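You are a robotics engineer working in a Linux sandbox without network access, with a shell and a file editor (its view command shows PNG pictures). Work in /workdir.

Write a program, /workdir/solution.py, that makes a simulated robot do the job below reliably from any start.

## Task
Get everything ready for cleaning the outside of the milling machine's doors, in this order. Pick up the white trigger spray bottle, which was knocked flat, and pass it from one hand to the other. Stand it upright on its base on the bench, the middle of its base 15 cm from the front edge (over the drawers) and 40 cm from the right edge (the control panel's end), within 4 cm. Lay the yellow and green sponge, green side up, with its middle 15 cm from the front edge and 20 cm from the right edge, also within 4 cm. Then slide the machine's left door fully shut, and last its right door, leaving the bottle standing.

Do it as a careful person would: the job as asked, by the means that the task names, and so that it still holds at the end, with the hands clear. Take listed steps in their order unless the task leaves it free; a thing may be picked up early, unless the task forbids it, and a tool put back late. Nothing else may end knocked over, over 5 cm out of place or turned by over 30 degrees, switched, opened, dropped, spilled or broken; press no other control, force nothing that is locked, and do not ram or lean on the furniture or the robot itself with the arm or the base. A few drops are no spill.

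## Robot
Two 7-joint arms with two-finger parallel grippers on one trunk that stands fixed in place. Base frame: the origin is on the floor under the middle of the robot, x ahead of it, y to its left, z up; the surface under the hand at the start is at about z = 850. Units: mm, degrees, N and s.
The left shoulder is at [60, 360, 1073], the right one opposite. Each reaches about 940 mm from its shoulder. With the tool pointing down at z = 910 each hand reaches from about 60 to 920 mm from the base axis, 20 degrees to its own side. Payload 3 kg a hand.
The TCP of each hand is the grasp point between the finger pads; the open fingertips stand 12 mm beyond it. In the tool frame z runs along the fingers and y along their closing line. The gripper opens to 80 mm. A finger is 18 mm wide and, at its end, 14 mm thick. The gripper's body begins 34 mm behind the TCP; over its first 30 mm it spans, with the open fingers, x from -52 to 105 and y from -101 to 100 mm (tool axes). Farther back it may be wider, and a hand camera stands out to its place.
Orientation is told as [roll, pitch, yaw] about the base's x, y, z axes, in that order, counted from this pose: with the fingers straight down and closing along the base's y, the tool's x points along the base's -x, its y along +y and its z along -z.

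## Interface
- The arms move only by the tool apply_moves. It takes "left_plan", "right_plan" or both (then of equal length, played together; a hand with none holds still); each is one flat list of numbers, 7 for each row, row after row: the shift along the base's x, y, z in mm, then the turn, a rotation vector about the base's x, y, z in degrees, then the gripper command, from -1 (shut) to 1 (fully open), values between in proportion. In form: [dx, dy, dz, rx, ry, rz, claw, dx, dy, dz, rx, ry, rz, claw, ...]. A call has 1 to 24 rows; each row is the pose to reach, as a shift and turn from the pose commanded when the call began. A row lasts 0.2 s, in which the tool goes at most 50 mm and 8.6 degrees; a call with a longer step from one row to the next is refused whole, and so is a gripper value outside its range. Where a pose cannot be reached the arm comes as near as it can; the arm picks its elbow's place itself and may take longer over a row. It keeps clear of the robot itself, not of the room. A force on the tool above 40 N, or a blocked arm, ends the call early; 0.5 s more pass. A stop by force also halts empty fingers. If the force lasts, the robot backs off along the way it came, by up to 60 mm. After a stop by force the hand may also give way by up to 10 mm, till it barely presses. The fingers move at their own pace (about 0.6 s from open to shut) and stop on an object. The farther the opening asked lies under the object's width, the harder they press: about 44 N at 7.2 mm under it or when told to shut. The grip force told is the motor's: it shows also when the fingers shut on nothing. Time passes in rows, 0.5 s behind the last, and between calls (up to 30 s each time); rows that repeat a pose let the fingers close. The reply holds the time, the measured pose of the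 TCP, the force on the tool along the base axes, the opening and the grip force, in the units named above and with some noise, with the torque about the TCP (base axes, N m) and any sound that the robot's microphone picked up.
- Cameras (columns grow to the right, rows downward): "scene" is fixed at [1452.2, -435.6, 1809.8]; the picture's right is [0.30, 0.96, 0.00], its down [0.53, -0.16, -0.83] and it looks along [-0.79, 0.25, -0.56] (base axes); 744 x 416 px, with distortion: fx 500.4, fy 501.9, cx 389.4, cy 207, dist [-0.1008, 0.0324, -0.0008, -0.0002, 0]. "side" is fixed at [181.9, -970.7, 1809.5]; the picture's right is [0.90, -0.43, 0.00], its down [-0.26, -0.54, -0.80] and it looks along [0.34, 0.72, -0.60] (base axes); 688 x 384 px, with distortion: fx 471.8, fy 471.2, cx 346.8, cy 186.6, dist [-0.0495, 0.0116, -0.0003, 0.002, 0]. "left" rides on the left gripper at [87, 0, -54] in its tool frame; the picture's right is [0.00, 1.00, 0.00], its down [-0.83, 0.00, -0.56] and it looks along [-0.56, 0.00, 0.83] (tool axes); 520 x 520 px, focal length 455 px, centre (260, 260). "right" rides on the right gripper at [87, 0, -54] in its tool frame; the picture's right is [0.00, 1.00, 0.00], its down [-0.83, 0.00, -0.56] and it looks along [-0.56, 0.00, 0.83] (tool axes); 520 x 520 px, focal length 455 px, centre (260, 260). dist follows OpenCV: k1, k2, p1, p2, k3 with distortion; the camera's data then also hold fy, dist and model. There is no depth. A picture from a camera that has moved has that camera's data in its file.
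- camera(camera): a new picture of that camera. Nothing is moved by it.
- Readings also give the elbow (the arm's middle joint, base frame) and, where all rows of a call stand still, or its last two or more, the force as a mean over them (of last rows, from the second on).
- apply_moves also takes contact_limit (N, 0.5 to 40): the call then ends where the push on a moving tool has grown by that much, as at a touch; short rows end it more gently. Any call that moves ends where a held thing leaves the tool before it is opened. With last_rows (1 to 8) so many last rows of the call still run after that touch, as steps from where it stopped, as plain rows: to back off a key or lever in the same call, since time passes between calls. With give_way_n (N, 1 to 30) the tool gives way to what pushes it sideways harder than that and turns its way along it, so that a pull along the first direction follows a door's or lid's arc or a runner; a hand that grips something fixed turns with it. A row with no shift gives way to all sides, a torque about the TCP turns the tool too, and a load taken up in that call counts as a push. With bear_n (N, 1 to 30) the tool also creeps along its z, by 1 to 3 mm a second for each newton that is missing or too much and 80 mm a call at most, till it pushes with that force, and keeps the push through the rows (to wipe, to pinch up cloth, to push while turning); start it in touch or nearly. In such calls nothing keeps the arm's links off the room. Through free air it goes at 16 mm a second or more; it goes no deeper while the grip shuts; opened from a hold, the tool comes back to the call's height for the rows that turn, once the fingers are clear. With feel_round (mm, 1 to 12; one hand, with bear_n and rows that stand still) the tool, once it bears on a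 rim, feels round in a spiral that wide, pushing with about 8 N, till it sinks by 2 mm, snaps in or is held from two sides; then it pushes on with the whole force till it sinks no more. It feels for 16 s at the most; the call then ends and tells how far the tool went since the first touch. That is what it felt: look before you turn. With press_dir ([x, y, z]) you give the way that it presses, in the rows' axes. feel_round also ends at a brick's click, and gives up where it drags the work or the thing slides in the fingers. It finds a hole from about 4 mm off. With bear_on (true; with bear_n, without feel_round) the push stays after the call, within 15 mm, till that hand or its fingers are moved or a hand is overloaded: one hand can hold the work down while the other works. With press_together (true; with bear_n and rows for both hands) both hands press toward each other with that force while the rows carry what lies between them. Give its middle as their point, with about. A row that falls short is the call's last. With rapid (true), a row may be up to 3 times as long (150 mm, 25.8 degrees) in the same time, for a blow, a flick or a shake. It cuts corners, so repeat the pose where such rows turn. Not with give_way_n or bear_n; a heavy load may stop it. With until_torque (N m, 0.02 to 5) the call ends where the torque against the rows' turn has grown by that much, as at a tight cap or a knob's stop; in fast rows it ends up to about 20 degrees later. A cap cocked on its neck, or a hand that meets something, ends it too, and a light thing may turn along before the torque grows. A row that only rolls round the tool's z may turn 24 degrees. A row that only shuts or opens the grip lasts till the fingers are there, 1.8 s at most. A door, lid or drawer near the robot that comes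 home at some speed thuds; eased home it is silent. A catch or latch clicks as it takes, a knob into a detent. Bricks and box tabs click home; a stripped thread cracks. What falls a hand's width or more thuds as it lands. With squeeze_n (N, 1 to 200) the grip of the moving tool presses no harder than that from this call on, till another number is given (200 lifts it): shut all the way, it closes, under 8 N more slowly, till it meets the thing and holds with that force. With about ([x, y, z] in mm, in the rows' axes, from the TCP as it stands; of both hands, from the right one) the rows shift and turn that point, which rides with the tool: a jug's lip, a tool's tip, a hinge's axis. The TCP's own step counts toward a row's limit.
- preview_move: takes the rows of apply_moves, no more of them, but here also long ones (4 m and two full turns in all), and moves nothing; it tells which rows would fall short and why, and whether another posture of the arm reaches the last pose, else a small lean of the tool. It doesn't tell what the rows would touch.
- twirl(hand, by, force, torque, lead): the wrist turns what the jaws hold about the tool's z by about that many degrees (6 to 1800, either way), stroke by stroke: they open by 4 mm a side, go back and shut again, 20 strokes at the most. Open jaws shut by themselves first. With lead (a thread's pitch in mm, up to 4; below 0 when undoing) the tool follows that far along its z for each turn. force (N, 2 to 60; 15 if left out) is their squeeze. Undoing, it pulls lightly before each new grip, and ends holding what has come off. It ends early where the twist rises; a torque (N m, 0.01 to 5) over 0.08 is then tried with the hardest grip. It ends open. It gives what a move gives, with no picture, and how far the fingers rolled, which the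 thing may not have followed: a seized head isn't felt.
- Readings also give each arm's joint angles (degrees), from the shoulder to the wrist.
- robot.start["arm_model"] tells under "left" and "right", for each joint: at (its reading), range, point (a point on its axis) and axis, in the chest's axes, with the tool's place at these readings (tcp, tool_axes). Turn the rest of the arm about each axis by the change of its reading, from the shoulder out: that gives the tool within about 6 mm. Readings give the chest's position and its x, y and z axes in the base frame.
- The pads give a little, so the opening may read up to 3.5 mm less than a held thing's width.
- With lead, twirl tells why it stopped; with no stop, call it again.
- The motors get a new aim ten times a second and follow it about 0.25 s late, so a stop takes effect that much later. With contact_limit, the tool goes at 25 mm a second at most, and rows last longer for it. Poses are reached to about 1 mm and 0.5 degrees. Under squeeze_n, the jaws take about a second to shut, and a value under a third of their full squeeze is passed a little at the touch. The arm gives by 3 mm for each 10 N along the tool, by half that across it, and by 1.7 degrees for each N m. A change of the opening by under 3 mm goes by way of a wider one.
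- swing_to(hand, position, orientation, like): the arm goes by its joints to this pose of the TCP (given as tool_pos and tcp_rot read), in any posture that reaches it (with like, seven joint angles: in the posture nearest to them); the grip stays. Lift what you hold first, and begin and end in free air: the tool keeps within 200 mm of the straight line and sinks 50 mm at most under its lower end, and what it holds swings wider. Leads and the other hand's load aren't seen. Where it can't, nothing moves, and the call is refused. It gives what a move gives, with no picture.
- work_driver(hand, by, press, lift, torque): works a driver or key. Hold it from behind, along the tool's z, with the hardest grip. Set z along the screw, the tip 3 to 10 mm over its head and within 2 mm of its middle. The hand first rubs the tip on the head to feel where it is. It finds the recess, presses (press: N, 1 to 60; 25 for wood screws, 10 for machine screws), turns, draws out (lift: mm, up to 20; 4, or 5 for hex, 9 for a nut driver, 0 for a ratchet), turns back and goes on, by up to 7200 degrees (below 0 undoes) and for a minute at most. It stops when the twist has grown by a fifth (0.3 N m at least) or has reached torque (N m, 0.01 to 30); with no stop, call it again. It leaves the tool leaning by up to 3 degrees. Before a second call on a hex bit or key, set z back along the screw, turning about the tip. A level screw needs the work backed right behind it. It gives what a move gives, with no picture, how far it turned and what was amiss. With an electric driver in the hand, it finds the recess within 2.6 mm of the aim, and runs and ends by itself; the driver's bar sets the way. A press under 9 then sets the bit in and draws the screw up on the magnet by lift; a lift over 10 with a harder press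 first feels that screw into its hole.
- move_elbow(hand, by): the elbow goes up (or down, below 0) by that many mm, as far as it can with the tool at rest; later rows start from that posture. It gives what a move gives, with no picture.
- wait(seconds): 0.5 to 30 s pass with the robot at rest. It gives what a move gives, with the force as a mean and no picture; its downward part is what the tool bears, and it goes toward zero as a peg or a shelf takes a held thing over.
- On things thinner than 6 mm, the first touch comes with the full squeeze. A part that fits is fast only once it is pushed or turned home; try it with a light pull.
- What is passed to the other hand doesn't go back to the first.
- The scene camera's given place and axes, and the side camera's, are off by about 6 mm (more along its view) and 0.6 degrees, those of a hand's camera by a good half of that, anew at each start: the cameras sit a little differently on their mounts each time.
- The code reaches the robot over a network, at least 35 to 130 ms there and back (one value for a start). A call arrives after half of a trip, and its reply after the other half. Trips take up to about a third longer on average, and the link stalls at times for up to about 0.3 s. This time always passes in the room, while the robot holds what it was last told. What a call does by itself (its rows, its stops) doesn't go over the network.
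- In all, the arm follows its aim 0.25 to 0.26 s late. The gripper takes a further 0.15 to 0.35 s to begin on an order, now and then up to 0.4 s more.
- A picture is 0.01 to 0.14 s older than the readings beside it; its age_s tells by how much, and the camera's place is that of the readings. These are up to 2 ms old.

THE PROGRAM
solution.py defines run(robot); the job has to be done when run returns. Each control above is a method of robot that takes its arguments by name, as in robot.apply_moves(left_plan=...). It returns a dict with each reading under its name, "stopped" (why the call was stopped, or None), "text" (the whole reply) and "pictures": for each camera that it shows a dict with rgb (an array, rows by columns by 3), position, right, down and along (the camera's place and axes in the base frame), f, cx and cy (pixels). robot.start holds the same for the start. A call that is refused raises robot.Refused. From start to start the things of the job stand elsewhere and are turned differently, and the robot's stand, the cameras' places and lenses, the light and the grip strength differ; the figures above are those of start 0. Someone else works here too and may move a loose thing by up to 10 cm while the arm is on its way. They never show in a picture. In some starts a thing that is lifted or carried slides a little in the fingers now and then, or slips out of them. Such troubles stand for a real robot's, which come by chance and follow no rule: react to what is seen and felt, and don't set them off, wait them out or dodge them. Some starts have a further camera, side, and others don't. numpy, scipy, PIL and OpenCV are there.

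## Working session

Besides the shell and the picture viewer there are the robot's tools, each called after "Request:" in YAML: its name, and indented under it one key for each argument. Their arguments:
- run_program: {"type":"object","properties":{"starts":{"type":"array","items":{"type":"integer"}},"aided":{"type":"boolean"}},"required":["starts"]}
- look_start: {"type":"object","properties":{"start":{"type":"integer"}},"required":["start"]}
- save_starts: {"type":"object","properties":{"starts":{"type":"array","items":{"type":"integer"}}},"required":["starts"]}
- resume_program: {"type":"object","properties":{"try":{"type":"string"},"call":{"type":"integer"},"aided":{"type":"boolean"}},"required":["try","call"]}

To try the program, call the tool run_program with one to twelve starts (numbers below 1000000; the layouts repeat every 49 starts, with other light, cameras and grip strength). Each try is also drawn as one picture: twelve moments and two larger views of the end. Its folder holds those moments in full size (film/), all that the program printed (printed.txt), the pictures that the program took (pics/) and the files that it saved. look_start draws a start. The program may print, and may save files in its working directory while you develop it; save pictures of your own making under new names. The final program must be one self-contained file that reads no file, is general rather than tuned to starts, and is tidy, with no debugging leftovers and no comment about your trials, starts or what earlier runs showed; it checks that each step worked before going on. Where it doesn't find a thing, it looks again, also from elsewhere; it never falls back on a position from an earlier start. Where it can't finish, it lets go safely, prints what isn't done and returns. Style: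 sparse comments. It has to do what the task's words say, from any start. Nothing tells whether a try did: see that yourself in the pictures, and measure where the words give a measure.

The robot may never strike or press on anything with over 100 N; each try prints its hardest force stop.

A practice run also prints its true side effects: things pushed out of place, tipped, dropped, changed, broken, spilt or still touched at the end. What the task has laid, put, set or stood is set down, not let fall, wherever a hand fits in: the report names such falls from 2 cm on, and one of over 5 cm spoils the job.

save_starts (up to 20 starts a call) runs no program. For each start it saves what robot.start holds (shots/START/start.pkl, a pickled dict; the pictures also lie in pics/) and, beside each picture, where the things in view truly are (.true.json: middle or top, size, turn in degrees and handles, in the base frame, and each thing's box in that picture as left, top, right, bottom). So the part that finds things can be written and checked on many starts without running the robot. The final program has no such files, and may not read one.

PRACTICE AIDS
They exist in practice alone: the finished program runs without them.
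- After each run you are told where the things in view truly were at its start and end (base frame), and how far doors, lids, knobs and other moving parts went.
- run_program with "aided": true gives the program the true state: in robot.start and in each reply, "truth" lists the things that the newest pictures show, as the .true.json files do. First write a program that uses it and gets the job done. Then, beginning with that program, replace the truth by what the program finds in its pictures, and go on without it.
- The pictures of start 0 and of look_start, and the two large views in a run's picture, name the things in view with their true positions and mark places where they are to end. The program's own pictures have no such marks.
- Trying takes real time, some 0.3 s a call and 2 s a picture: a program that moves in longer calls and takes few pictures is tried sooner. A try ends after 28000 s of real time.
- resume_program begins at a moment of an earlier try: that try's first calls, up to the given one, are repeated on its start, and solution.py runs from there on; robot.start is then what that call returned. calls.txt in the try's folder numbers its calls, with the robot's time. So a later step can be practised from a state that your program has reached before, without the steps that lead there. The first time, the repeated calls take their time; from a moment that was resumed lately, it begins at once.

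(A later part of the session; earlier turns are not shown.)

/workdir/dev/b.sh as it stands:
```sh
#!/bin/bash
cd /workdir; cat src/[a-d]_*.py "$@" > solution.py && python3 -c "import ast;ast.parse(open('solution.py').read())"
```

```bash
cd /workdir; cat src/b_vision.py
```

```text
Place = namedtuple("Place", "origin axes")


def ramp(values, low, high):
    return np.clip((values - low) / (high - low), 0, 1).astype(np.float32)


def fill(canvas, pixels, value):
    hull = cv2.convexHull(np.round(np.clip(pixels, -9000, 9000) * 16).astype(np.int32))
    cv2.fillConvexPoly(canvas, hull, value, cv2.LINE_8, 4)


class View:
    """A hand camera's picture. `mount` corrects the camera's given place and axes."""

    def __init__(self, picture, tcp, tool, width, mount):
        self.rgb, self.mount = np.asarray(picture["rgb"], np.uint8), mount
        self.given = np.array(picture["position"]), np.column_stack([picture[k] for k in ("right", "down", "along")])
        self.lens = np.array([[picture["f"], 0, picture["cx"] - 0.5], [0, picture["f"], picture["cy"] - 0.5], [0, 0, 1]])
        self.free = np.ones(self.rgb.shape[:2], np.uint8)
        for side in (-1, 1):
            finger = np.array(list(product((-13, 13), side * (width / 2 + np.array([-6, 45])), (-22, 14))))
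            fill(self.free, self.project(tcp + finger @ tool.T), 0)

    def camera(self, mount=None):
        mount = self.mount if mount is None else mount
        position, frame = self.given
        return position + frame @ mount[:3], frame @ Rotation.from_rotvec(mount[3:], degrees=True).as_matrix()

    def project(self, points):
        position, frame = self.camera()
        local = (points - position) @ (frame @ self.lens.T)
        return local[..., :2] / np.maximum(local[..., 2:], 1)

    def rays(self, pixels, mount=None):
        rays = np.c_[pixels, np.ones(len(pixels))] @ np.linalg.inv(self.lens).T @ self.camera(mount)[1].T
        return rays / length(rays)[:, None]

    def flatten(self, image, corner, cell, shape):
        """The image as it falls on a level plane: rows run along x and columns along y."""
        position, frame = self.camera()
        warp = self.lens @ frame.T @ np.column_stack([cell * Y, cell * X, corner - position])
        return cv2.warpPerspective(image, warp, shape[::-1], flags=cv2.INTER_LINEAR | cv2.WARP_INVERSE_MAP)

    @cached_property
    def features(self):
        grey = cv2.createCLAHE(2.0, (4, 4)).apply(cv2.cvtColor(self.rgb, cv2.COLOR_RGB2GRAY))
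        found, descriptors = cv2.SIFT_create(1500, contrastThreshold=0.015, enable_precise_upscale=True).detectAndCompute(grey, self.free)
        return np.array([k.pt for k in found]), descriptors

    @cached_property
    def colours(self):
        """How surely each pixel has each colour, judged against the picture's usual grey."""
        red, green, blue = cv2.split(np.log(cv2.GaussianBlur(self.rgb.astype(np.float32), (0, 0), 0.9) + 8))
        warm, cold, light = (v - np.median(v[self.free > 0]) for v in (red - green, blue - green, green))
        lit = ramp(light, -1.4, -1.0)
        shades = {"teal": lit * ramp(-warm, 0.2, 0.45) * ramp(-abs(cold / warm.clip(None, -0.1)), -0.55, -0.35),
                  "green": lit * ramp(-warm, 0.1, 0.3) * ramp(cold / warm.clip(None, -0.1), 0.35, 0.55),
                  "yellow": lit * ramp(-cold, 0.3, 0.6) * ramp(warm, -0.25, -0.1),
                  "white": ramp(light, 0.08, 0.3) * ramp(-np.hypot(warm, cold), -0.35, -0.22)}
        label = np.maximum.reduce([shades[name] for name in ("white", "teal", "yellow")])
        shades["label"] = cv2.morphologyEx(label, cv2.MORPH_CLOSE, np.ones((7, 7)))
        shades["not green"] = 1 - shades["green"]
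        rough = cv2.blur(np.hypot(*np.gradient(light)), (5, 5))
        bare = ramp(light, -0.9, -0.6) * ramp(-np.hypot(warm, cold), -0.3, -0.18) * ramp(-rough, -0.04, -0.022)
        shades["clear"] = np.maximum.reduce([bare, shades["green"], shades["yellow"]])
        return shades

    @cached_property
    def votes(self):
        return {name: cv2.resize((shade - 0.5) * self.free, None, fx=0.5, fy=0.5, interpolation=cv2.INTER_AREA)
                for name, shade in self.colours.items()}


def calibrate(views):
    """The camera's mounting error that makes the rays to matched features meet, and their number."""
    def misses(mount, pairs):
        result = []
        for a, b, in_a, in_b in pairs:
            base = b.camera(mount)[0] - a.camera(mount)[0]
            ray_a, ray_b = a.rays(in_a, mount), b.rays(in_b, mount)
            spread = np.hypot(length(np.cross(base, ray_a)), length(np.cross(base, ray_b)))
            result.append(a.lens[0, 0] * np.cross(ray_a, ray_b) @ base / spread)
        return result

    pairs = []
    for a, b in combinations([v for v in views if len(v.features[0]) > 1], 2):
        matches = cv2.BFMatcher().knnMatch(a.features[1], b.features[1], k=2)
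        index = np.array([(m.queryIdx, m.trainIdx) for m, other in matches if m.distance < 0.8 * other.distance])
        if len(index) and length(a.given[0] - b.given[0]) > 40:
            pairs.append((a, b, a.features[0][index[:, 0]], b.features[0][index[:, 1]]))
    mount, spread, count = np.zeros(6), np.array([4, 4, 4, 0.4, 0.4, 0.4]), 0
    for gate, scale in ((15, 2.0), (3, 0.7), (1.5, 0.4)):
        kept = [(a, b, in_a[abs(e) < gate], in_b[abs(e) < gate]) for (a, b, in_a, in_b), e in zip(pairs, misses(mount, pairs))]
        mount = least_squares(lambda m: np.concatenate([*misses(m, kept), 0.4 * m / spread]), mount,
                              loss="soft_l1", f_scale=scale, x_scale=spread).x
        count = sum(len(pair[2]) for pair in kept)
    return mount, count


def find_bench(views):
    """The bench's front right corner, from the straight edges on which the views agree at its height."""
    corner, cell, shape = np.array([60, -860, BENCH_Z]), 2.0, (330, 450)
    edges, seen = np.zeros((2, *shape)), np.zeros(shape)
    for view in views:
        flat = view.flatten(np.log(cv2.GaussianBlur(view.rgb.astype(np.float32), (0, 0), 0.7) + 10), corner, cell, shape)
        valid = cv2.erode(view.flatten(view.free, corner, cell, shape), np.ones((15, 15))) > 0
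        seen += valid
        for edge, across in zip(edges, np.array([(0, 1), (1, 0)])) if valid.any() else ():
            slope = length(cv2.Sobel(cv2.blur(flat, 15 - 14 * across), -1, *across))
            ridge = ramp((slope - cv2.blur(slope, 1 + 10 * across)) / np.median(slope[valid]), 0.7, 3)
            edge += valid * cv2.dilate(ridge, np.ones(1 + 2 * across[::-1]))
    edges = (edges / np.maximum(seen, 1) * (seen > 1)) ** 2
    points = corner + cell * np.dstack([*np.indices(shape), np.zeros(shape)])

    def lines(edge, direction, offsets):
        counts = np.histogram(points[edge > 0] @ direction, np.append(offsets, offsets[-1] + cell) - cell / 2, weights=edge[edge > 0])[0]
        return np.convolve(counts, np.array([1, 2, 1]) * cell / 4, "same")

    sides, fronts, yaws = np.arange(-840, -250, cell), np.arange(80, 520, cell), np.arange(-15, 15.1, 0.25)
    side_lines = np.array([lines(edges[1], level(yaw + 90), sides) for yaw in yaws])
    best = np.unravel_index(side_lines.argmax(), side_lines.shape)
    yaw, side = yaws[best[0]], sides[best[1]]
    inward = points @ level(yaw + 90) - side
    parts = [lines(edges[0] * (abs(inward - middle) < 40), level(yaw), fronts) for middle in (45, 125, 205)]
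    front_lines = np.min(parts, axis=0) + np.mean(parts, axis=0)
    if side_lines.max() < 180 or front_lines.max() < 60:
        return None
    inmost = fronts[front_lines > 0.75 * front_lines.max()].max()
    front = fronts[np.argmax(front_lines * (fronts > inmost - 8))]
    return Place(front * level(yaw) + side * level(yaw + 90) + BENCH_Z * Z, turn(Z, yaw))


def handle_scores(view, points):
    """How much a view shows an upright bar at each point: busy with reflections, before a dark stile."""
    position, frame = view.camera()
    ahead, distances = bearing(frame[:, 2]), length(points - position[:2])
    turns, heights = np.arange(-30, 30, 0.125), BENCH_Z + np.arange(200, 400)
    ring = position[:2] + np.median(distances) * np.array([level(ahead + t)[:2] for t in turns])
    pixels = view.project(np.dstack(np.broadcast_arrays(*ring.T, heights[:, None]))).astype(np.float32)
    image = np.log(cv2.GaussianBlur(view.rgb.astype(np.float32), (0, 0), 0.8) + 25)
    strip = cv2.remap(image, pixels, None, cv2.INTER_LINEAR, borderMode=cv2.BORDER_REPLICATE)
    valid = cv2.remap(view.free, pixels, None, cv2.INTER_NEAREST)
    slope = np.gradient(cv2.blur(strip, (1, 5)), axis=1)
    busy = (ramp(length(slope - cv2.blur(slope, (1, 41))), 0.008, 0.03) * valid).sum(0) / np.maximum(valid.sum(0), 80)
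    light = np.median(strip[..., 1], axis=0)
    dark = ramp(np.percentile(light, 60) - light, 0.2, 0.6)
    toward = wrap(bearing((points - position[:2]).T) - ahead)

    def mean(profile, low, high):
        offsets = np.linspace(low, high, 8)[:, None]
        return np.interp(toward + np.degrees(offsets / distances), turns, profile, 0, 0).mean(0)

    bar = np.minimum(mean(busy, -13, 0), mean(busy, 0, 13)) - 0.5 * mean(dark, -8, 8)
    sides = [mean(dark, 15 * s, 23 * s) - mean(busy, 16 * s, 24 * s) for s in (-1, 1)]
    return bar + 0.3 * np.maximum(*sides) + 0.15 * np.minimum(*sides)


def find_handle(views, points):
    scores = np.array([handle_scores(view, points) for view in views])
    total = scores.mean(0) + scores.min(0)
    return points[total > total.max() - 0.05].mean(0) if total.max() > 1.15 else None


def find_clutter(views, around):
    """The points over the bench round a place through which no view sees the bare bench or the sponge."""
    points = np.r_[around[:2], BENCH_Z] + np.mgrid[-150:151:5, -150:151:5, 14:100:6].reshape(3, -1).T
    clear, seen = np.zeros(len(points)), np.zeros(len(points))
    for view in views:
        column, row = np.round(view.project(points)).astype(int).T
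        inside = (np.minimum(row, column) >= 0) & (row < view.free.shape[0]) & (column < view.free.shape[1])
        seen[inside] += view.free[row[inside], column[inside]]
        clear[inside] += (view.free * view.colours["clear"])[row[inside], column[inside]]
    return points[(seen > 1) & (clear < 0.7)]


def rings(*sections, square=2.0):
    """Points round level sections, each given as (half length, half width, height)."""
    angles = np.linspace(0, 2 * np.pi, 20, endpoint=False)
    outline = np.c_[np.cos(angles), np.sin(angles)]
    outline = np.sign(outline) * abs(outline) ** (2 / square)
    return np.vstack([np.c_[outline * (a, b), np.full(len(angles), height)] for a, b, height in sections])


def slab(half_width, *outline):
    return np.array([(x, y, z) for x, z in outline for y in (-half_width, half_width)], float)


class Shape:
    """A thing as convex pieces of one colour each, fitted to pictures by drawing it into them."""

    WEIGHTS = {"teal": 4.0, "white": 1.0, "label": 0.7, "green": 1.0, "yellow": 0.5, "not green": 1.0}
    NEEDS = {"teal": 0.55, "white": 0.5, "label": 0.45, "green": 0.8, "yellow": 0.28, "not green": 0.75}

    def __init__(self, name, pieces, middle, rests, marks):
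        self.name, self.pieces, self.rests, self.marks = name, pieces, rests, marks
        self.middle = np.array(middle, float)
        self.colours = sorted({colour for colour, _ in pieces})
        self.points = np.vstack([points for _, points in pieces])
        self.ends = np.cumsum([len(points) for _, points in pieces])[:-1]
        self.centres = np.array([points.mean(0) for _, points in pieces])

    def centre(self, place):
        return place.origin + place.axes @ self.middle

    def cloud(self, place):
        skins = [np.linspace(points[:-20], points[20:], 4) if len(points) > 20 else points for _, points in self.pieces]
        return place.origin + np.vstack([skin.reshape(-1, 3) for skin in skins])[::2] @ place.axes.T

    def draw(self, place, view):
        canvas = np.zeros(view.votes["white"].shape, np.uint8)
        pixels = np.split(view.project(place.origin + self.points @ place.axes.T) / 2 - 0.25, self.ends)
        depths = length(place.origin + self.centres @ place.axes.T - view.given[0])
        for i in np.argsort(-depths):
            fill(canvas, pixels[i], 1 + self.colours.index(self.pieces[i][0]))
        return canvas

    def tally(self, place, view):
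        """For each colour, the votes under the drawn thing and the area drawn, in square mm."""
        canvas = self.draw(place, view)
        masks = [cv2.compare(canvas, i + 1, cv2.CMP_EQ) for i in range(len(self.colours))]
        areas = np.array([cv2.countNonZero(mask) for mask in masks])
        means = np.array([cv2.mean(view.votes[colour], mask)[0] for colour, mask in zip(self.colours, masks)])
        return np.array([means * areas, areas]) * (2 * length(self.centre(place) - view.given[0]) / view.lens[0, 0]) ** 2

    def score(self, place, views):
        return sum(self.tally(place, view)[0] @ [self.WEIGHTS[c] for c in self.colours] for view in views)

    def fits(self, place, views):
        """Whether enough of the drawn thing has the right colour, for each of its colours."""
        votes, areas = sum(self.tally(place, view) for view in views)
        return areas.sum() > 1500 and all(0.5 + votes / np.maximum(areas, 1) > [self.NEEDS[c] for c in self.colours])

    def refine(self, place, views):
        """Shifts and turns the thing on its level until it suits the pictures best."""
        def moved(x):
            frame = turn(Z, x[2] / 2) @ place.axes
            return Place(self.centre(place) + (x[0], x[1], 0) - frame @ self.middle, frame)

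        x = np.zeros(3)
        for size in (14, 4):
            options = {"initial_simplex": x + np.vstack([0 * x, size * np.eye(3)]), "xatol": 0.2, "fatol": 1e9, "maxfev": 180}
            x = minimize(lambda x: -self.score(moved(x), views), x, method="Nelder-Mead", options=options).x
        return moved(x)

    def search(self, views):
        """Tries the thing in each way it can rest, at every patch of its marking colour."""
        guesses = []
        for view, (colour, mark) in product(views, self.marks):
            _, _, stats, spots = cv2.connectedComponentsWithStats((view.colours[colour] * view.free > 0.5).astype(np.uint8))
            largest = [i for i in np.argsort(-stats[:, 4]) if i and stats[i, 4] > 60][:6]
            for ray, (rest, height), yaw in product(view.rays(spots[largest]), self.rests, range(0, 360, 20)):
                frame = turn(Z, yaw) @ rest
                drop = BENCH_Z + height + (frame @ mark)[2] - view.camera()[0][2]
                if ray[2] < -0.3 and drop < 0:
                    place = Place(view.camera()[0] + ray * drop / ray[2] - frame @ mark, frame)
                    guesses.append((self.score(place, views), place))
        best = []
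        for _, place in sorted(guesses, key=lambda guess: -guess[0]):
            if all(length(self.centre(place) - self.centre(other)) > 40 or np.trace(place.axes.T @ other.axes) < 2.3 for other in best):
                best.append(place)
            if len(best) == 5:
                break
        places = [self.refine(place, views) for place in best]
        return max((p for p in places if self.fits(p, views)), key=lambda p: self.score(p, views), default=None)


# The bottle's frame: the middle of its base, x toward the nozzle, z up its axis.
BOTTLE = Shape(
    "bottle",
    [("label", rings((48, 22, 0), (53, 24, 7), (53, 24, 92), square=2.6)),
     ("white", rings((53, 24, 92), (46, 22, 120), (11, 11, 185), square=2.3)),
     ("white", rings((13, 13, 185), (13, 13, 207))),
     ("teal", rings((15, 15, 207), (15, 15, 226.5))),
     ("teal", rings((10.5, 10.5, 226.5), (10.5, 10.5, 236))),
     ("white", slab(10, (-22, 236), (14, 238), (43.5, 249), (43.5, 268), (-22, 266))),
     ("white", slab(10, (-22, 236), (-37, 233), (-32, 258), (-22, 266))),
     ("teal", slab(5.5, (43.5, 250.5), (56, 250.5), (56, 265), (43.5, 265))),
     ("teal", slab(5, (31.5, 245), (37, 247), (45, 224), (38, 224))),
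     ("teal", slab(5, (38, 224), (45, 224), (43, 202), (39, 202)))],
    middle=(0, 0, 170), rests=[(turn(X, 90), 27), (turn(X, -90), 27), (np.eye(3), 0)],
    marks=[("teal", (0, 0, 220)), ("teal", (50, 0, 258))])

SPONGE = Shape(
    "sponge",
    [("not green", rings((70, 55, -5), (60, 45, 20), square=8)),
     ("yellow", rings((45, 30, 0), (45, 30, 25), square=8)),
     ("green", rings((45, 30, 26), (45, 30, 32), square=8))],
    middle=(0, 0, 16), rests=[(np.eye(3), 0)], marks=[("green", (0, 0, 31))])
```

```bash
cd /workdir; cat src/c_hand.py
```

```text
class Link:
    """The robot and its latest readings."""

    def __init__(self, robot):
        self.robot, self.state, self.heard = robot, robot.start, ""

    def call(self, name, **arguments):
        self.state = {**self.state, **getattr(self.robot, name)(**arguments)}
        self.heard += "".join(line for line in self.state["text"].splitlines() if "heard" in line)
        return self.state


class Hand:
    def __init__(self, link, side):
        self.link, self.side, self.arm = link, side, Arm(link.state, side)
        self.outward = 1 if side == "left" else -1
        self.opening, self.heading, self.mount = 80.0, 0.0, np.zeros(6)

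    def read(self, name):
        return np.array(self.link.state[f"{self.side}_{name}"], float)

    def tool(self):
        return Rotation.from_euler("xyz", self.read("tcp_rot"), degrees=True).as_matrix() @ DOWN

    def here(self):
        tool = self.tool()
        self.heading += wrap(bearing(tool[:, 1]) - 90 - self.heading)
        pitch = np.degrees(np.arctan2(tool[:, 2] @ level(self.heading), -tool[2, 2]))
        return pose(self.read("tool_pos"), self.heading, pitch)

    def azimuth(self, point):
        return bearing(point[:3] - self.arm.shoulder)

    def within_turn(self, heading, point):
        """The same heading, counted from the middle of the wrist's range at that point."""
        middle = self.azimuth(point) - 45 * self.outward
        return middle + wrap(heading - middle)

    def along(self, heading, point):
        """That heading or its opposite, whichever suits the wrist better."""
        return min((self.within_turn(h, point) for h in (heading, heading + 180)),
                   key=lambda h: abs(h - self.azimuth(point) + 45 * self.outward))

    def holds(self):
        """Whether a thing is between the shut fingers. A grip that is felt to be slack is shut again."""
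        for _ in range(3):
            if self.opening == 0 and self.read("grip_force") < 2:
                self.send([np.zeros(6)] * 3)
        return self.opening == 0 and self.read("width") > 17

    def send(self, rows, **options):
        plan = [float(v) for row in rows for v in (*row, self.opening / 40 - 1)]
        return self.link.call("apply_moves", **{f"{self.side}_plan": plan}, **options)

    def set_opening(self, opening):
        if opening != self.opening:
            self.opening = opening
            self.send([np.zeros(6)] * 5, squeeze_n=200)

    def grip(self, force):
        self.opening = 0
        self.send([np.zeros(6)] * 5, squeeze_n=force)

    def glide(self, *path, step=45, swing=7, **options):
        """Moves through the poses and tells whether it got there without a stop."""
        todo = subdivide([self.here(), *path], step, swing)
        while todo:
            part, todo = todo[:20], todo[20:]
            point, tool = self.read("tool_pos"), self.tool()
            rows = [np.r_[p[:3] - point, Rotation.from_matrix(axes(p) @ tool.T).as_rotvec(degrees=True)]
                    for p in part]
            reply = self.send(subdivide([np.zeros(6), *rows], 49, 8.4)[:24], **options)
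            stopped = reply["stopped"] or "out of reach" in reply["text"]
            self.heading = part[0 if stopped else -1][3]
            if stopped:
                return False
        return True

    def feel(self, p, force, slack=0):
        """Moves gently to a pose and tells whether it got there, or within `slack` of it, before a touch."""
        distance = length(p[:3] - self.here()[:3])
        near = p + (self.here() - p) * min(40 / max(distance, 1), 1)
        untouched = all(self.glide(goal, step=10, contact_limit=force) for goal in (near, p))
        return untouched or length(p[:3] - self.here()[:3]) < slack

    def carry(self, path, **pace):
        """Takes the held thing along the path, or back to its first pose if the way is barred."""
        for done, p in enumerate(path):
            arrived = self.glide(p, **pace)
            if not self.holds():
                return False
            if not arrived:
                self.glide(*path[:done][::-1], **pace)
                return False
        return True

    def lower(self, depth, force):
        self.glide(shifted(self.here(), -depth * Z), step=3, contact_limit=force)

    def withdraw(self, opening, distance=110):
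        self.set_opening(opening)
        self.glide(backed(self.here(), distance), step=20)

    def rate(self, path, cloud=None):
        return self.arm.rate(path, self.arm.plain(path[0]), cloud)[0]

    def lifted(self, p, height):
        rise = max(height - p[2], 0)
        spare = 700 - length((p[:3] - self.arm.shoulder)[:2])
        return shifted(p, rise * Z + np.clip(spare, -rise / 3, 0) * level(self.azimuth(p)))

    def travel(self, p, cloud=None):
        """Goes to a pose through free air and arrives in the plain posture."""
        start, posture = self.here(), self.arm.plain(p)
        for height in (BENCH_Z + 130, BENCH_Z + 280, BENCH_Z + 400):
            ends = [self.lifted(end, height) for end in (start, p)]
            room, q = self.arm.rate([start, *ends, p], self.read("joint angles"), cloud)
            if room > 15 and length(self.arm.elbow(q) - self.arm.elbow(posture)) < 80 and abs(q[4] - posture[4]) < 60:
                self.glide(*ends, p)
                break
        else:
            self.glide(ends[0])
            try:
                self.link.call("swing_to", hand=self.side, position=ends[1][:3].tolist(),
                               orientation=[0.0, -float(p[4]), float(wrap(p[3]))], like=self.arm.plain(ends[1]).tolist())
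                self.heading = p[3]
            except self.link.robot.Refused:
                self.glide(ends[1])
            self.glide(p)
        return length(self.here()[:3] - p[:3]) < 15

    def picture(self):
        self.send([np.zeros(6)])
        picture = self.link.call("camera", camera=self.side)["pictures"][self.side]
        return View(picture, self.read("tool_pos"), self.tool(), self.read("width"), self.mount)
```

```bash
cd /workdir; cat src/d_job.py
```

```text
# Places on the bench, from its front edge and its right edge.
BOTTLE_GOAL, SPONGE_GOAL = (150, 400), (150, 200)
PASSING_PLACE, SPONGE_WAITS = (150, 450), (175, 90)
OPEN_PLACES = [(170, 620), (200, 450)]
DOORS_MEET, HANDLE_INSET = (648, 480), 31

LOOKOUTS = [(x, y) for x in (420, 640) for y in (-420, -140, 140, 420)]
NECK, HEAD, CARRY = 192, 254, 40
REACH = 942

# The neck's height over the bench, the hand's pitch and its shift toward the base, as the bottle rises.
RAISING = [(78, 0, -3), (121, 15, 0), (156, 30, 10), (181, 45, 25), (205, 62, 40), (NECK + CARRY + 5, 80, 40)]

# Holds for dragging the lying bottle by its neck: the hand's turn from the bottle's axis, and its pitch.
STANCES = [(0, 0), (180, 0), (180, -10), (180, 12)]


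def stands(bottle):
    return bottle.axes[2, 2] > 0.9


def agree(a, b):
    return length(a[:3] - b[:3]) < 12 and abs(a[3] - b[3]) < 8


class Job:
    def __init__(self, robot):
        self.link = Link(robot)
        self.hands = self.left, self.right = Hand(self.link, "left"), Hand(self.link, "right")
        self.bench = self.bottle = self.sponge = self.receiver = None
        self.views = []

    def spot(self, from_front, from_right, height=0):
        return self.bench.origin + self.bench.axes @ (from_front, from_right, height)

    def facing(self, heading):
        return bearing(self.bench.axes[:, 0]) + heading

    def other(self, hand):
        return self.right if hand is self.left else self.left

    def travel(self, hand, p):
        return hand.travel(p, BOTTLE.cloud(self.bottle) if self.bottle else None)

    def rest(self, hand):
        p, home = hand.here(), pose((400, 520 * hand.outward, BENCH_Z + 430), 25 * hand.outward, 0)
        if p[4] > 80:
            hand.glide(shifted(p, 100 * Z - 150 * level(p[3])) - (0, 0, 0, 0, 45))
        if length(p[:3] - home[:3]) > 30:
            self.travel(hand, home)

    def go(self, hand, p):
        self.rest(self.other(hand))
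        return self.travel(hand, p)

    # Looking

    def look(self, hand, target, distance, heading, tilt):
        self.go(hand, viewpoint(target, distance, hand.within_turn(heading, target), tilt))
        return hand.picture()

    def circle(self, hand, point, stations):
        views = [self.look(hand, np.r_[point[:2], BENCH_Z], distance, -heading * hand.outward, tilt)
                 for distance, heading, tilt in stations]
        self.views += views
        return views

    def survey(self):
        first = {hand: hand.picture() for hand in self.hands}
        for hand in self.hands:
            views = [first[hand]]
            for point in ((610, 230 * hand.outward), (640, 60 * hand.outward)):
                views += self.circle(hand, point, [(430, -35, 22), (470, 10, 4), (400, 55, 28), (440, 110, 14)])
                hand.mount[:], matches = calibrate(views)
                if matches > 100:
                    break
        for point in ((400, -420), (360, -540), (460, -320)):
            self.bench = find_bench(self.circle(self.right, point, [(470, 55, 20), (520, 0, 4), (470, -30, 22)]))
            if self.bench:
                return
        raise Failed("the bench's edges were not found")

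    def inspect(self, shape, point, hand):
        if point[1] * hand.outward < -260:
            hand = self.other(hand)
        return shape.search(self.circle(hand, (np.clip(point[0], 330, 680), point[1]), [(540, 25, 26), (540, 85, 26)]))

    def find(self, shape, near, hand):
        """Looks for a thing where it should be, then all over the bench."""
        for point in [near[:2], *sorted(LOOKOUTS, key=lambda point: length(point - near[:2]))]:
            place = self.inspect(shape, point, hand)
            if place and length(shape.centre(place)[:2] - point) > 150:
                place = self.inspect(shape, shape.centre(place), hand)
            if place and (shape.centre(place) - self.bench.origin) @ self.bench.axes[:, 0] > -30:
                return place
        raise Failed(f"the {shape.name} was not found on the bench")

    # The sponge

    def sponge_grasp(self, hand, shift=0, twist=0):
        centre = self.sponge.origin + 26 * Z
        heading = hand.along(bearing(self.sponge.axes[:, 0]), centre)
        return pose(centre + shift * level(heading), heading + twist, 0)

    def hover_over_sponge(self, hand):
        hand.set_opening(80)
        for _ in range(3):
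            grasp = self.sponge_grasp(hand)
            self.go(hand, backed(grasp, 88))
            self.views.append(hand.picture())
            seen = SPONGE.search(self.views[-1:])
            if seen is None:
                return False
            self.sponge = seen
            if agree(grasp, self.sponge_grasp(hand)):
                return True
        return False

    def roomiest_grip(self, hand, refused):
        """The shift and twist of the grasp that best keeps the hand off the sponge's neighbours."""
        clutter = np.vstack([find_clutter(self.views, self.sponge.origin), BOTTLE.cloud(self.bottle)])
        clutter = clutter[(abs((clutter - self.sponge.origin) @ self.sponge.axes) > (49, 34, 200)).any(1)]

        def cost(grip):
            grasp = self.sponge_grasp(hand, *grip)
            local = (clutter - grasp[:3]) @ axes(grasp)
            gaps = np.min([np.maximum(low - local, local - high).max(1) for low, high in HAND_BOXES], axis=0)
            repeats = sum(length(np.subtract(grip, tried)) < 17 for tried in refused)
            return length(ramp(-gaps, -6, 0)) + length(np.divide(grip, (12, 8))) + 6 * repeats

        return min(product((0, -12, 12, -24, 24), (0, -10, 10, -20, 20)), key=cost)

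    def take_sponge(self, hand, grip):
        grasp = self.sponge_grasp(hand, *grip)
        hand.glide(backed(grasp, 88))
        if hand.feel(grasp, 6, slack=5):
            # A hard squeeze would squirt the sponge out of a skewed grip.
            hand.grip(float(np.interp(length(grip), (10, 30), (13, 7))))
        return hand.holds()

    def carry_sponge(self, hand, route, shift):
        start, heading = hand.here(), self.facing(-90 * hand.outward)
        stops = [pose(self.spot(*place, start[2] - BENCH_Z + CARRY) + shift * level(heading), heading, 0) for place in route]
        hand.carry([backed(start, CARRY), *stops], step=30)
        if hand.holds():
            hand.lower(CARRY + 12, 3)
        self.sponge = Place(np.r_[hand.here()[:2], BENCH_Z], turn(Z, hand.heading))

    def move_sponge(self, goal, tolerance):
        refused = []
        for _ in range(8):
            self.sponge = self.find(SPONGE, self.sponge.origin if self.sponge else self.spot(240, 620), self.right)
            if length(self.sponge.origin - self.spot(*goal)) < tolerance:
                return
            # A sponge that comes from the left is led round the front of the bench's other things.
            from_right = (self.sponge.origin - self.bench.origin) @ self.bench.axes[:, 1]
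            hand, route = self.right, [(205, y) for y in (380, 200) if goal[1] < y < from_right - 60] + [goal]
            grasp = self.sponge_grasp(hand)
            if hand.rate([backed(grasp, 85), grasp]) < 8 and grasp[1] > 0:
                hand, route = self.left, [(200, 520)]
            if not self.hover_over_sponge(hand):
                continue
            grip = self.roomiest_grip(hand, refused)
            if self.take_sponge(hand, grip):
                self.carry_sponge(hand, route, grip[0])
                refused = []
            else:
                refused.append(grip)
            hand.withdraw(80, 70)
        raise Failed("the sponge could not be put in its place")

    # The bottle

    def upright(self, hand, base, grip):
        """The pose that holds the upright bottle by its neck from the side or by its head from above."""
        if grip == NECK:
            return pose(base + NECK * Z, self.facing(-90 * hand.outward), 90)
        return pose(base + HEAD * Z, self.facing(0), 0)

    def bottle_hands(self):
        return [self.receiver] if self.receiver else self.hands

    def bottle_grasp(self, hand, stance=STANCES[0]):
        origin, (nozzle, _, axis) = self.bottle.origin, self.bottle.axes.T
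        if stands(self.bottle):
            return pose(origin + HEAD * Z, hand.along(bearing(nozzle), origin), 0)
        neck = origin + NECK * axis - 2 * nozzle
        return pose(neck, hand.within_turn(bearing(axis) + stance[0], neck), stance[1])

    def lifting(self, grasp, end, swing):
        """The path that raises the bottle, after swinging a lying one round its base, and carries it."""
        if stands(self.bottle):
            return [backed(grasp, CARRY), end]
        base = np.r_[grasp[:2], BENCH_Z] - NECK * level(grasp[3])

        def stage(swing, height, pitch, shift):
            return pose(base + (NECK - shift) * level(grasp[3] + swing) + height * Z, grasp[3] + swing, pitch)

        arc = np.linspace(0, swing, abs(swing) // 30 + 1)
        path = [stage(0, *RAISING[0]), *(stage(a, *RAISING[1]) for a in arc), *(stage(swing, *s) for s in RAISING[2:])]
        turned = pose(path[-1][:3] + 0.15 * (end - path[-1])[:3], (path[-1][3] + end[3]) / 2, 88)
        return path + ([end] if self.receiver else [turned, backed(end, 120) + (0, 0, 0, 0, 8), end])

    def plan_lift(self):
        """The hand, the pose where its carry ends and the swing that leave the arm most room."""
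        destination = self.spot(*(BOTTLE_GOAL if self.receiver else PASSING_PLACE), CARRY)
        grip, swings = (HEAD, [0]) if stands(self.bottle) else (NECK, sorted(range(-180, 181, 30), key=abs))
        best, most = None, 8
        for swing, hand in product(swings, self.bottle_hands()):
            grasp, end = self.bottle_grasp(hand), self.upright(hand, destination, grip)
            foot = self.bottle.origin + (grip == NECK) * 150 * level(grasp[3] + swing)
            if (foot - self.bench.origin) @ self.bench.axes[:, 0] < -10:
                continue
            leaving = shifted(backed(end, 110), -CARRY * Z)
            room = hand.rate([backed(grasp, 95), grasp, *self.lifting(grasp, end, swing), leaving])
            if room > most:
                best, most = (hand, end, swing), room
            if most > 15:
                break
        return best

    def dragging(self, grasp, place):
        """The path on which the lying bottle trails after its neck to a place."""
        path, axis = [shifted(grasp, 20 * Z)], self.bottle.axes[:, 2]
        for neck in np.linspace(path[0][:3], self.spot(*place, path[0][2] - BENCH_Z), 7)[1:]:
            trailing = neck - path[-1][:3] + NECK * axis
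            path.append(pose(neck, path[-1][3] + wrap(bearing(trailing) - bearing(axis)), grasp[4]))
            axis = trailing / length(trailing)
        return path

    def plan_drag(self):
        for place, stance, hand in product(OPEN_PLACES, STANCES, self.bottle_hands()) if not stands(self.bottle) else ():
            grasp = self.bottle_grasp(hand, stance)
            path = self.dragging(grasp, place)
            if length(path[-1][:3] - grasp[:3]) > 90 and hand.rate([backed(grasp, 95), grasp, *path]) > 8:
                return hand, stance, place
        raise Failed("the bottle is out of the arm's reach")

    def take_bottle(self, hand, stance=STANCES[0]):
        hand.set_opening(52 if stands(self.bottle) else 48)
        for _ in range(3):
            expected = self.bottle_grasp(hand, stance)
            self.go(hand, backed(expected, 95))
            views = [hand.picture()]
            self.bottle = BOTTLE.refine(self.bottle, views)
            if not (stands(self.bottle) or BOTTLE.fits(self.bottle, views)):
                return False
            grasp = self.bottle_grasp(hand, stance)
            if agree(expected, grasp):
                if hand.feel(grasp, 8, slack=9):
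                    hand.grip(200)
                return hand.holds() and hand.read("width") < 35
        return False

    def drag_bottle(self, hand, stance, place):
        """Draws a bottle that can't be raised where it lies into the open."""
        if self.take_bottle(hand, stance):
            hand.carry(self.dragging(hand.here(), place), step=15, swing=5)
            if hand.holds():
                hand.lower(22, 4)
            self.bottle = Place(hand.here()[:3] - NECK * self.bottle.axes[:, 2], self.bottle.axes)
        hand.withdraw(48)

    def hanging(self, hand, grip):
        """Where the bottle is if it hangs upright from the hand."""
        p = hand.here()
        return Place(p[:3] - grip * Z, turn(Z, p[3] + 90 * (grip == NECK)))

    def pass_bottle(self, giver, grip):
        taker, second = self.other(giver), NECK + HEAD - grip
        self.link.call("wait", seconds=0.6)
        grasp = self.upright(taker, self.bottle.origin, second)
        taker.set_opening(52 if second == HEAD else 44)
        self.travel(taker, backed(grasp, 85))
        views = [taker.picture()]
        fits = [BOTTLE.refine(Place(self.bottle.origin, turn(Z, angle) @ self.bottle.axes), views) for angle in (0, 180)]
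        seen = max(fits, key=lambda place: BOTTLE.score(place, views))
        if second == HEAD and length(seen.origin - self.bottle.origin) < 30:
            grasp = self.upright(taker, seen.origin, second)
        if giver.holds() and taker.glide(backed(grasp, 70)) and taker.feel(grasp, 6, slack=6):
            taker.grip(200)
        if taker.holds():
            giver.set_opening(42 if grip == NECK else 52)
            if taker.holds():
                giver.withdraw(giver.opening)
                self.receiver = taker
                return True
            # It has slipped onto the giver's open fingers, which now let it down.
            giver.lower(CARRY, 14)
        taker.withdraw(52)
        self.rest(taker)
        return False

    def move_bottle(self, hand, end, swing):
        grip = HEAD if stands(self.bottle) else NECK
        if self.take_bottle(hand):
            carried = hand.carry(self.lifting(hand.here(), end, swing), step=18, swing=5)
            self.bottle = self.hanging(hand, grip)
            if carried and not self.receiver and self.pass_bottle(hand, grip):
                hand, grip = self.receiver, NECK + HEAD - grip
                if hand.holds():
                    hand.glide(self.upright(hand, self.spot(*BOTTLE_GOAL, CARRY), grip), step=15)
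            if hand.holds():
                hand.lower(CARRY + 18, 4)
            self.bottle = self.hanging(hand, grip)
        hand.withdraw(60 if grip == HEAD else 48)

    def stand_bottle(self):
        for _ in range(8):
            if self.receiver and stands(self.bottle) and length(self.bottle.origin - self.spot(*BOTTLE_GOAL)) < 25:
                return
            plan = self.plan_lift()
            if plan:
                self.move_bottle(*plan)
            else:
                self.drag_bottle(*self.plan_drag())
            self.find_bottle()
        raise Failed("the bottle could not be stood in its place")

    def find_bottle(self):
        near = BOTTLE.centre(self.bottle) if self.bottle else self.spot(190, 840)
        self.bottle = self.find(BOTTLE, near, self.receiver or self.left)

    # The doors

    def locate_handle(self, hand):
        self.rest(self.other(hand))
        hand.set_opening(80)
        for aside in (385, 230, 80):
            target = self.spot(DOORS_MEET[0], DOORS_MEET[1] + aside * hand.outward, 320)
            points = np.array([self.spot(DOORS_MEET[0] + x, DOORS_MEET[1] + y * hand.outward)[:2]
                               for x in range(-60, 61, 2) for y in range(max(aside - 110, 10), aside + 110, 2)])
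            ahead = hand.azimuth(target) / 2
            bar = find_handle([self.look(hand, target, 360, ahead + h, 81) for h in (-22, 22, 0)], points)
            if bar is not None:
                return bar
        raise Failed(f"the {hand.side} door's handle was not found")

    def at_handle(self, hand, bar, short=0):
        """The pose with the bar between the fingers: high where the arm has reach to spare."""
        toward = bar - hand.arm.shoulder[:2]
        far = min(length(toward) - 5, REACH) - short
        height = np.interp(far + short, (885, REACH), (330, 250))
        pitch = np.interp(far, (700, 800, 905, REACH), (55, 73, 73, 68.5))
        return pose((*hand.arm.shoulder[:2] + far * toward / length(toward), BENCH_Z + height), bearing(toward), pitch)

    def slide_door(self, hand, bar):
        """Leads the handle between loose fingers until the door stops, and tells whether it is shut."""
        way = -hand.outward * self.bench.axes[:2, 1]
        track = (self.spot(*DOORS_MEET)[:2] - bar) @ way - HANDLE_INSET
        hand.set_opening(66)
        self.travel(hand, self.at_handle(hand, bar, 110))
        self.link.heard, travel, stalls = "", 0, 0
        if hand.feel(self.at_handle(hand, bar), 8):
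            hand.set_opening(34)
            while travel < track + 40 and stalls < 2 and "click" not in self.link.heard:
                before, step = hand.here(), 5 if travel + 25 < track - 8 else 1.7
                moved = hand.glide(self.at_handle(hand, bar + (travel + 25) * way), step=step, contact_limit=24)
                gain = (hand.here() - before)[:2] @ way
                travel += 25 if moved else max(gain, 0)
                stalls = stalls + 1 if gain < 4 else 0
            hand.set_opening(48)
            hand.glide(shifted(hand.here(), np.r_[-6 * way, 0]))
        hand.glide(shifted(hand.here(), 40 * Z - 110 * level(hand.heading)) - (0, 0, 0, 0, 12), step=15)
        home = bar + track * way
        seen = find_handle([hand.picture()], home + np.arange(-30, 31)[:, None] * way)
        stopped = "click" in self.link.heard or stalls == 2
        return stopped and seen is not None and (home - seen) @ way < 12

    def shut_door(self, hand):
        for _ in range(3):
            if self.slide_door(hand, self.locate_handle(hand)):
                return
        raise Failed(f"the {hand.side} door did not shut")

    # The whole job

    def clear_the_way(self):
        """Parks the sponge beyond its place, since the arm can't fetch it past the standing bottle."""
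        self.survey()
        self.find_bottle()
        self.move_sponge(SPONGE_WAITS, 45)

    def check_bench(self):
        self.find_bottle()
        self.stand_bottle()
        self.move_sponge(SPONGE_GOAL, 30)

    def finish(self):
        for hand in self.hands:
            if hand.holds():
                hand.lower(hand.here()[2] - BENCH_Z, 4)
                hand.withdraw(min(hand.read("width") + 22, 80))
        for hand in self.hands:
            self.rest(hand)


def run(robot):
    job = Job(robot)
    steps = [("move the sponge out of the way", job.clear_the_way),
             ("pass the bottle and stand it up", job.stand_bottle),
             ("lay the sponge", lambda: job.move_sponge(SPONGE_GOAL, 18)),
             ("shut the left door", lambda: job.shut_door(job.left)),
             ("shut the right door", lambda: job.shut_door(job.right)),
             ("check the bottle and the sponge", job.check_bench)]
    try:
        while steps:
            steps[0][1]()
            steps.pop(0)
    except (Failed, robot.Refused) as reason:
        print(f"Stopped: {reason}. Not done: {'; '.join(name for name, _ in steps)}.")
    job.finish()
```

```bash
cd /workdir; cat dev/log.py; cat dev/ev.py; cat dev/dec.sh; ls runs | tail -20
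```

```text
# ---- practice overlay: logging
import pickle, sys, traceback, time
_log = open("log.txt", "w")
_n = [0]
def _truth(state, name):
    for t in state.get("truth") or []:
        if t["name"] == name: return t
_I = lambda v: [int(round(x)) for x in v]
def note(*a):
    print(*a, file=_log); _log.flush()
_call = Link.call
def _logged(self, name, **kw):
    st = _call(self, name, **kw); _n[0] += 1
    f = sys._getframe(1); names = []
    while f and len(names) < 5:
        if f.f_code.co_name not in ("send", "<genexpr>", "<listcomp>", "<dictcomp>", "_pic", "w", "go") and f.f_code.co_name not in names: names.append(f.f_code.co_name)
        f = f.f_back
    side = kw.get("hand") or kw.get("camera") or ("left" if "left_plan" in kw else "right")
    b, s = _truth(st, "spray bottle"), _truth(st, "sponge")
    d = [_truth(st, x + " sliding door") for x in ("left", "right")]
    note(_n[0], st["time_s"], name[:5], "<".join(names[:4]), side[0], _I(st[side + "_tool_pos"]), "F", _I(st[side + "_wrist_force"]), "w", st[side + "_width"], int(st[side + "_grip_force"]),
         "q", _I(st[side + "_joint angles"]), *(("B", _I(b["centre"]), b["yaw"], b.get("tilt")) if b else ()), *(("S", _I(s["centre"])) if s else ()), *[x["now"] for x in d if x],
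         (st["stopped"] or "")[:110], *[l[:110] for l in st["text"].splitlines() if "heard" in l or "short" in l])
    return st
Link.call = _logged
_picture = Hand.picture
def _pic(self):
    v = _picture(self); st = self.link.state
    who = sys._getframe(1)
    while who.f_code.co_name in ("look", "<listcomp>", "<dictcomp>", "circle", "inspect", "find", "w"): who = who.f_back
    p = dict(st["pictures"][self.side]); p["rgb"] = cv2.imencode(".png", p["rgb"])[1]
    pickle.dump(dict(picture=p, tcp=self.read("tool_pos"), tool=self.tool(), width=self.read("width"), truth=st.get("truth"), mount=self.mount.copy()),
                open(f"v{_n[0]:03d}_{self.side}_{who.f_code.co_name}.pkl", "wb"))
    return v
Hand.picture = _pic
def _fmt(r):
    if isinstance(r, Place): return f"{_I(r.origin)} x{bearing(r.axes[:,0]):.0f} " + ("up" if r.axes[2,2] > .9 else f"z{bearing(r.axes[:,2]):.0f}")
    if isinstance(r, tuple): return " ".join(map(_fmt, r))
    if isinstance(r, Hand): return r.side
    if isinstance(r, np.ndarray): return str(r.round(1).tolist())
    return str(r)
def _wrap(owner, name):
    f = owner[name] if isinstance(owner, dict) else getattr(owner, name)
    def w(*a, **k):
        t = time.process_time(); r = f(*a, **k); note("#", _n[0], name, *[x.name for x in a if isinstance(x, Shape)], _fmt(r), f"{time.process_time()-t:.0f}s"); return r
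    owner.__setitem__(name, w) if isinstance(owner, dict) else setattr(owner, name, w)
for _k in ("calibrate", "find_bench", "find_handle"): _wrap(globals(), _k)
for _k in ("roomiest_grip", "take_sponge", "plan_lift", "take_bottle", "pass_bottle", "slide_door"): _wrap(Job, _k)
_wrap(Shape, "search")
_fits = Shape.fits
def _f2(self, place, views):
    r = _fits(self, place, views); v, a = sum(self.tally(place, x) for x in views)
    note("%", _n[0], self.name, r, _fmt(place), _I(100 * (0.5 + v / np.maximum(a, 1))), int(self.score(place, views))); return r
Shape.fits = _f2
import glob,re,sys
for f in sorted(glob.glob(f'/workdir/runs/{sys.argv[1]}_*/log.txt')):
    prev=None; out=[]
    for l in open(f):
        if re.match(r'#.*(None|False)',l): out.append(l.strip()[2:60]); continue
        m=re.match(r'(\d+) ([\d.]+) (\w+) (\S+) ([lr]) \[(.*?)\] F \[(.*?)\] w ([\d.]+) (-?\d+)',l)
        if not m: continue
        n,t,_,who,side,pos,F,w,g=m.groups(); w=float(w); g=int(g)
        for k in ('left the tool','passed its limit','blocked','thud','out of reach'):
            if k in l and 'slide_door' not in who: out.append(f'{n} {who[:36]} {k}')
        if who.startswith('holds'): out.append(f'{n} reshut w{w} g{g}')
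        if who.startswith('grip<'): prev=(side,w,g,'sponge' in who); continue
        if who.startswith('set_opening') and prev and prev[0]==side: prev=None
        if prev and prev[0]==side:
            odd=(w<22 or w>prev[1]+2.5) if prev[3] else (abs(w-prev[1])>0.7 or abs(g-prev[2])>4)
            if odd: out.append(f"{n} {'S' if prev[3] else 'B'} {who[:22]} z{pos.split(',')[2]} F{F.replace(' ','')} w {prev[1]}->{w} g {prev[2]}->{g}")
            if odd or prev[3]: prev=(side,w,g,prev[3])
    print(f.split('/')[3], open(f.replace('log','printed')).read()[:150].strip(), '; '.join(out[:int(sys.argv[2]) if len(sys.argv)>2 else 8]))
#!/bin/bash
# decisions of a run on one line
grep "^#" runs/$1/log.txt | sed -E 's/^# //; s/ [0-9]s$//; s/search //; s/, /,/g; s/,850\]/]/; s/calibrate \[[^]]*\]/cal/; s/take_/t_/; s/find_//; s/roomiest_//' | tr '\n' ';' | cut -c1-${2:-1500}; echo
022_start268
022_start269
022_start271
023_start125
023_start268
023_start8
024_start125
024_start268
024_start8
025_start0
025_start1
025_start11
025_start12
025_start2
025_start3
026_start0
026_start1
026_start12
026_start3
026_start44
```

```bash
cd /workdir; for s in 0 1 3 44 12; do echo "== $s"; dev/dec.sh 026_start$s 1200; done; cat dev/slip.py; grep -A6 "# slack" runs/026_start12/log.txt | cut -c1-200; grep -A6 "# slack" runs/026_start1/log.txt | cut -c1-200
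```

```text
== 0
17 cal 257;31 cal 528;42 bench [226,-548] x0 up;49 bottle [519,393,877] x129 z-141;56 sponge [416,57] x-21 up;59 sponge [418,57] x159 up;59 grip 0 0;63 t_sponge True;76 sponge [400,-456] x-92 up;slack;85 t_bottle True;106 bottle [449,256,877] x163 z-107;106 plan_lift left [376.0,-98.0,1082.0,-90.0,90.0] 0;113 t_bottle True;133 pass_bottle True;147 bottle [378,-148] x179 up;

== 1
17 cal 312;31 cal 559;42 bench [226,-498] x0 up;51 bottle [521,441,877] x128 z-142;57 sponge [425,170] x134 up;60 sponge [425,169] x-45 up;60 grip 0 0;64 t_sponge True;77 sponge [401,-407] x91 up;77 plan_lift left [376.0,-48.0,1082.0,-90.0,90.0] 0;85 t_bottle True;slack;108 pass_bottle True;122 bottle [374,-96] x180 up;

== 3
17 cal 258;31 cal 413;42 bench [226,-498] x0 up;51 bottle [521,439,877] x128 z-142;57 sponge [398,46] x16 up;60 sponge [396,45] x17 up;60 grip 0 0;64 t_sponge True;77 sponge [402,-406] x91 up;slack;87 t_bottle True;105 bottle [452,304,877] x163 z-107;105 plan_lift left [376.0,-48.0,1082.0,-90.0,90.0] 0;111 t_bottle True;133 pass_bottle True;147 bottle [381,-97] x179 up;

== 44
17 cal 353;31 cal 557;40 bench [224,-449] x-0 up;49 bottle [521,491,877] x128 z-142;56 sponge [491,47] x175 up;61 sponge [493,46] x-6 up;61 grip 0 0;65 t_sponge True;80 sponge [398,-360] x-90 up;slack;89 t_bottle True;110 bottle [451,355,877] x163 z-107;110 plan_lift left [376.0,0.4,1082.0,-90.2,90.0] 0;117 t_bottle True;137 pass_bottle True;153 bottle [376,-50] x179 up;

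== 12
17 cal 499;31 cal 515;42 bench [276,-548] x0 up;51 bottle [570,393,877] x129 z-141;58 sponge [455,67] x5 up;61 sponge [454,67] x5 up;61 grip 0 0;65 t_sponge True;78 sponge [452,-459] x92 up;78 plan_lift left [426.0,-98.0,1082.0,-90.0,90.0] 0;87 t_bottle True;slack;111 pass_bottle True;125 bottle [426,-148] x178 up;


# ---- practice overlay: the grip goes slack once, at a chosen moment
_WHEN = {416: ("right", 1), 426: 2, 398: ("left", 2), 491: ("right", 3), 454: "release"}
_st = dict(n=None, done=False)
_take = Job.take_bottle
def _take2(self, hand, *a):
    r = _take(self, hand, *a); _st["n"] = 0 if r else None; _st["job"] = self; return r
Job.take_bottle = _take2
_glide = Hand.glide
def _glide2(self, *path, **kw):
    if _st["n"] is None or _st["done"]: return _glide(self, *path, **kw)
    when = _WHEN[int(_truth(self.link.robot.start, "sponge")["centre"][0])]; job = _st["job"]
    if (when == "head" and job.receiver is self) or (self.opening == 0 and when == _st["n"]):
        _st["done"] = True; note("# slack")
        r = _glide(self, *path, squeeze_n=1, **kw); self.send([np.zeros(6)], squeeze_n=200); return r
    _st["n"] += self.opening == 0
    return _glide(self, *path, **kw)
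Hand.glide = _glide2
Job.shut_door = lambda self, hand: None
Job.check_bench = lambda self: None
_ms = Job.move_sponge
Job.move_sponge = lambda self, goal, tol: _ms(self, goal, tol) if goal == SPONGE_WAITS else None

_case = lambda link: _WHEN[int(_truth(link.robot.start, "sponge")["centre"][0])]
_open = Hand.set_opening
def _open2(self, opening):
    _open(self, opening)
    if opening == 42 and _case(self.link) == "release" and not _st["done"]:
        _st["done"] = True; note("# slack"); job = _st["job"]
        job.right.send([np.zeros(6)] * 2, squeeze_n=1); job.right.send([np.zeros(6)], squeeze_n=200)
Hand.set_opening = _open2
_pl = Job.plan_lift
def _pl2(self):
    c = _case(self.link)
    if isinstance(c, tuple) and not _st["done"]:
        _st["done"] = True; note("# slack"); self.drag_bottle(getattr(self, c[0]), STANCES[c[1]], OPEN_PLACES[0]); self.find_bottle()
    return _pl(self)
Job.plan_lift = _pl2
_wrap(Job, "plan_drag")
# slack
109 177.4 apply _open2<pass_bottle<move_bottle<stand_bottle r [425, -99, 1142] F [1, -1, -2] w 23.9 4 q [34, -20, 2, 129, 1, 71, 35] B [423, -99, 1015] 0.0 0 S [452, -459, 866] 353.0 353.0 
110 178.8 apply _open2<pass_bottle<move_bottle<stand_bottle r [425, -99, 1143] F [0, 0, -1] w 23.8 41 q [34, -20, 2, 129, 1, 71, 35] B [424, -99, 1016] 0.0 0 S [452, -459, 866] 353.0 353.0 
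111 180.6 apply glide<_glide2<withdraw<pass_bottle l [424, 13, 1084] F [0, 1, 0] w 42.3 0 q [24, -9, 0, 150, 110, 75, -143] B [424, -99, 1015] 0.0 0 S [452, -459, 866] 353.0 353.0 
# 111 pass_bottle True 0s
112 182.0 apply glide<_glide2<move_bottle<stand_bottle r [425, -148, 1144] F [0, 0, -2] w 23.8 41 q [32, -24, -1, 133, 0, 71, 30] B [423, -148, 1017] 0.0 0 S [452, -459, 866] 353.0 353.0 
113 185.4 apply glide<_glide2<lower<move_bottle r [425, -147, 1112] F [-2, 0, 0] w 23.8 40 q [31, -24, -1, 137, 0, 67, 30] B [424, -147, 985] 0.0 0 S [452, -459, 866] 353.0 353.0 stopped in row 14 (ri
# slack
88 133.1 apply glide<_glide2<carry<move_bottle l [379, 327, 1006] F [-2, 0, -2] w 29.9 1 q [8, -20, -12, 148, 14, 77, -149] B [411, 356, 960] -49.0 47 S [402, -408, 866] 353.0 353.0 
89 134.4 apply _glide2<carry<move_bottle<stand_bottle l [378, 326, 1007] F [-1, -2, 0] w 29.3 24 q [8, -20, -12, 148, 14, 77, -149] B [410, 355, 960] -49.0 47 S [402, -408, 866] 353.0 353.0 
90 135.6 apply glide<_glide2<carry<move_bottle l [391, 336, 1031] F [-1, 0, -3] w 29.3 24 q [8, -11, -16, 137, 19, 93, -154] B [412, 357, 975] -49.0 34 S [402, -408, 866] 353.0 353.0 
91 136.9 apply glide<_glide2<carry<move_bottle l [403, 346, 1054] F [0, 0, -8] w 29.3 24 q [6, 2, -20, 125, 24, 111, -159] B [406, 352, 989] -45.0 13 S [402, -408, 866] 353.0 353.0 
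92 138.3 apply glide<_glide2<carry<move_bottle l [402, 346, 1088] F [-1, -1, -7] w 29.3 25 q [4, 10, -20, 118, 30, 129, -159] B [390, 339, 1025] -45.0 4 S [402, -408, 866] 353.0 353.0 
93 140.1 apply glide<_glide2<carry<move_bottle l [398, 286, 1086] F [-1, 0, -9] w 29.4 24 q [3, 0, -22, 137, 53, 117, -146] B [389, 274, 1024] -18.0 4 S [402, -408, 866] 353.0 353.0 
```

```bash
cd /workdir; dev/b.sh dev/log.py; wc -l solution.py
```

```text
1056 solution.py
```

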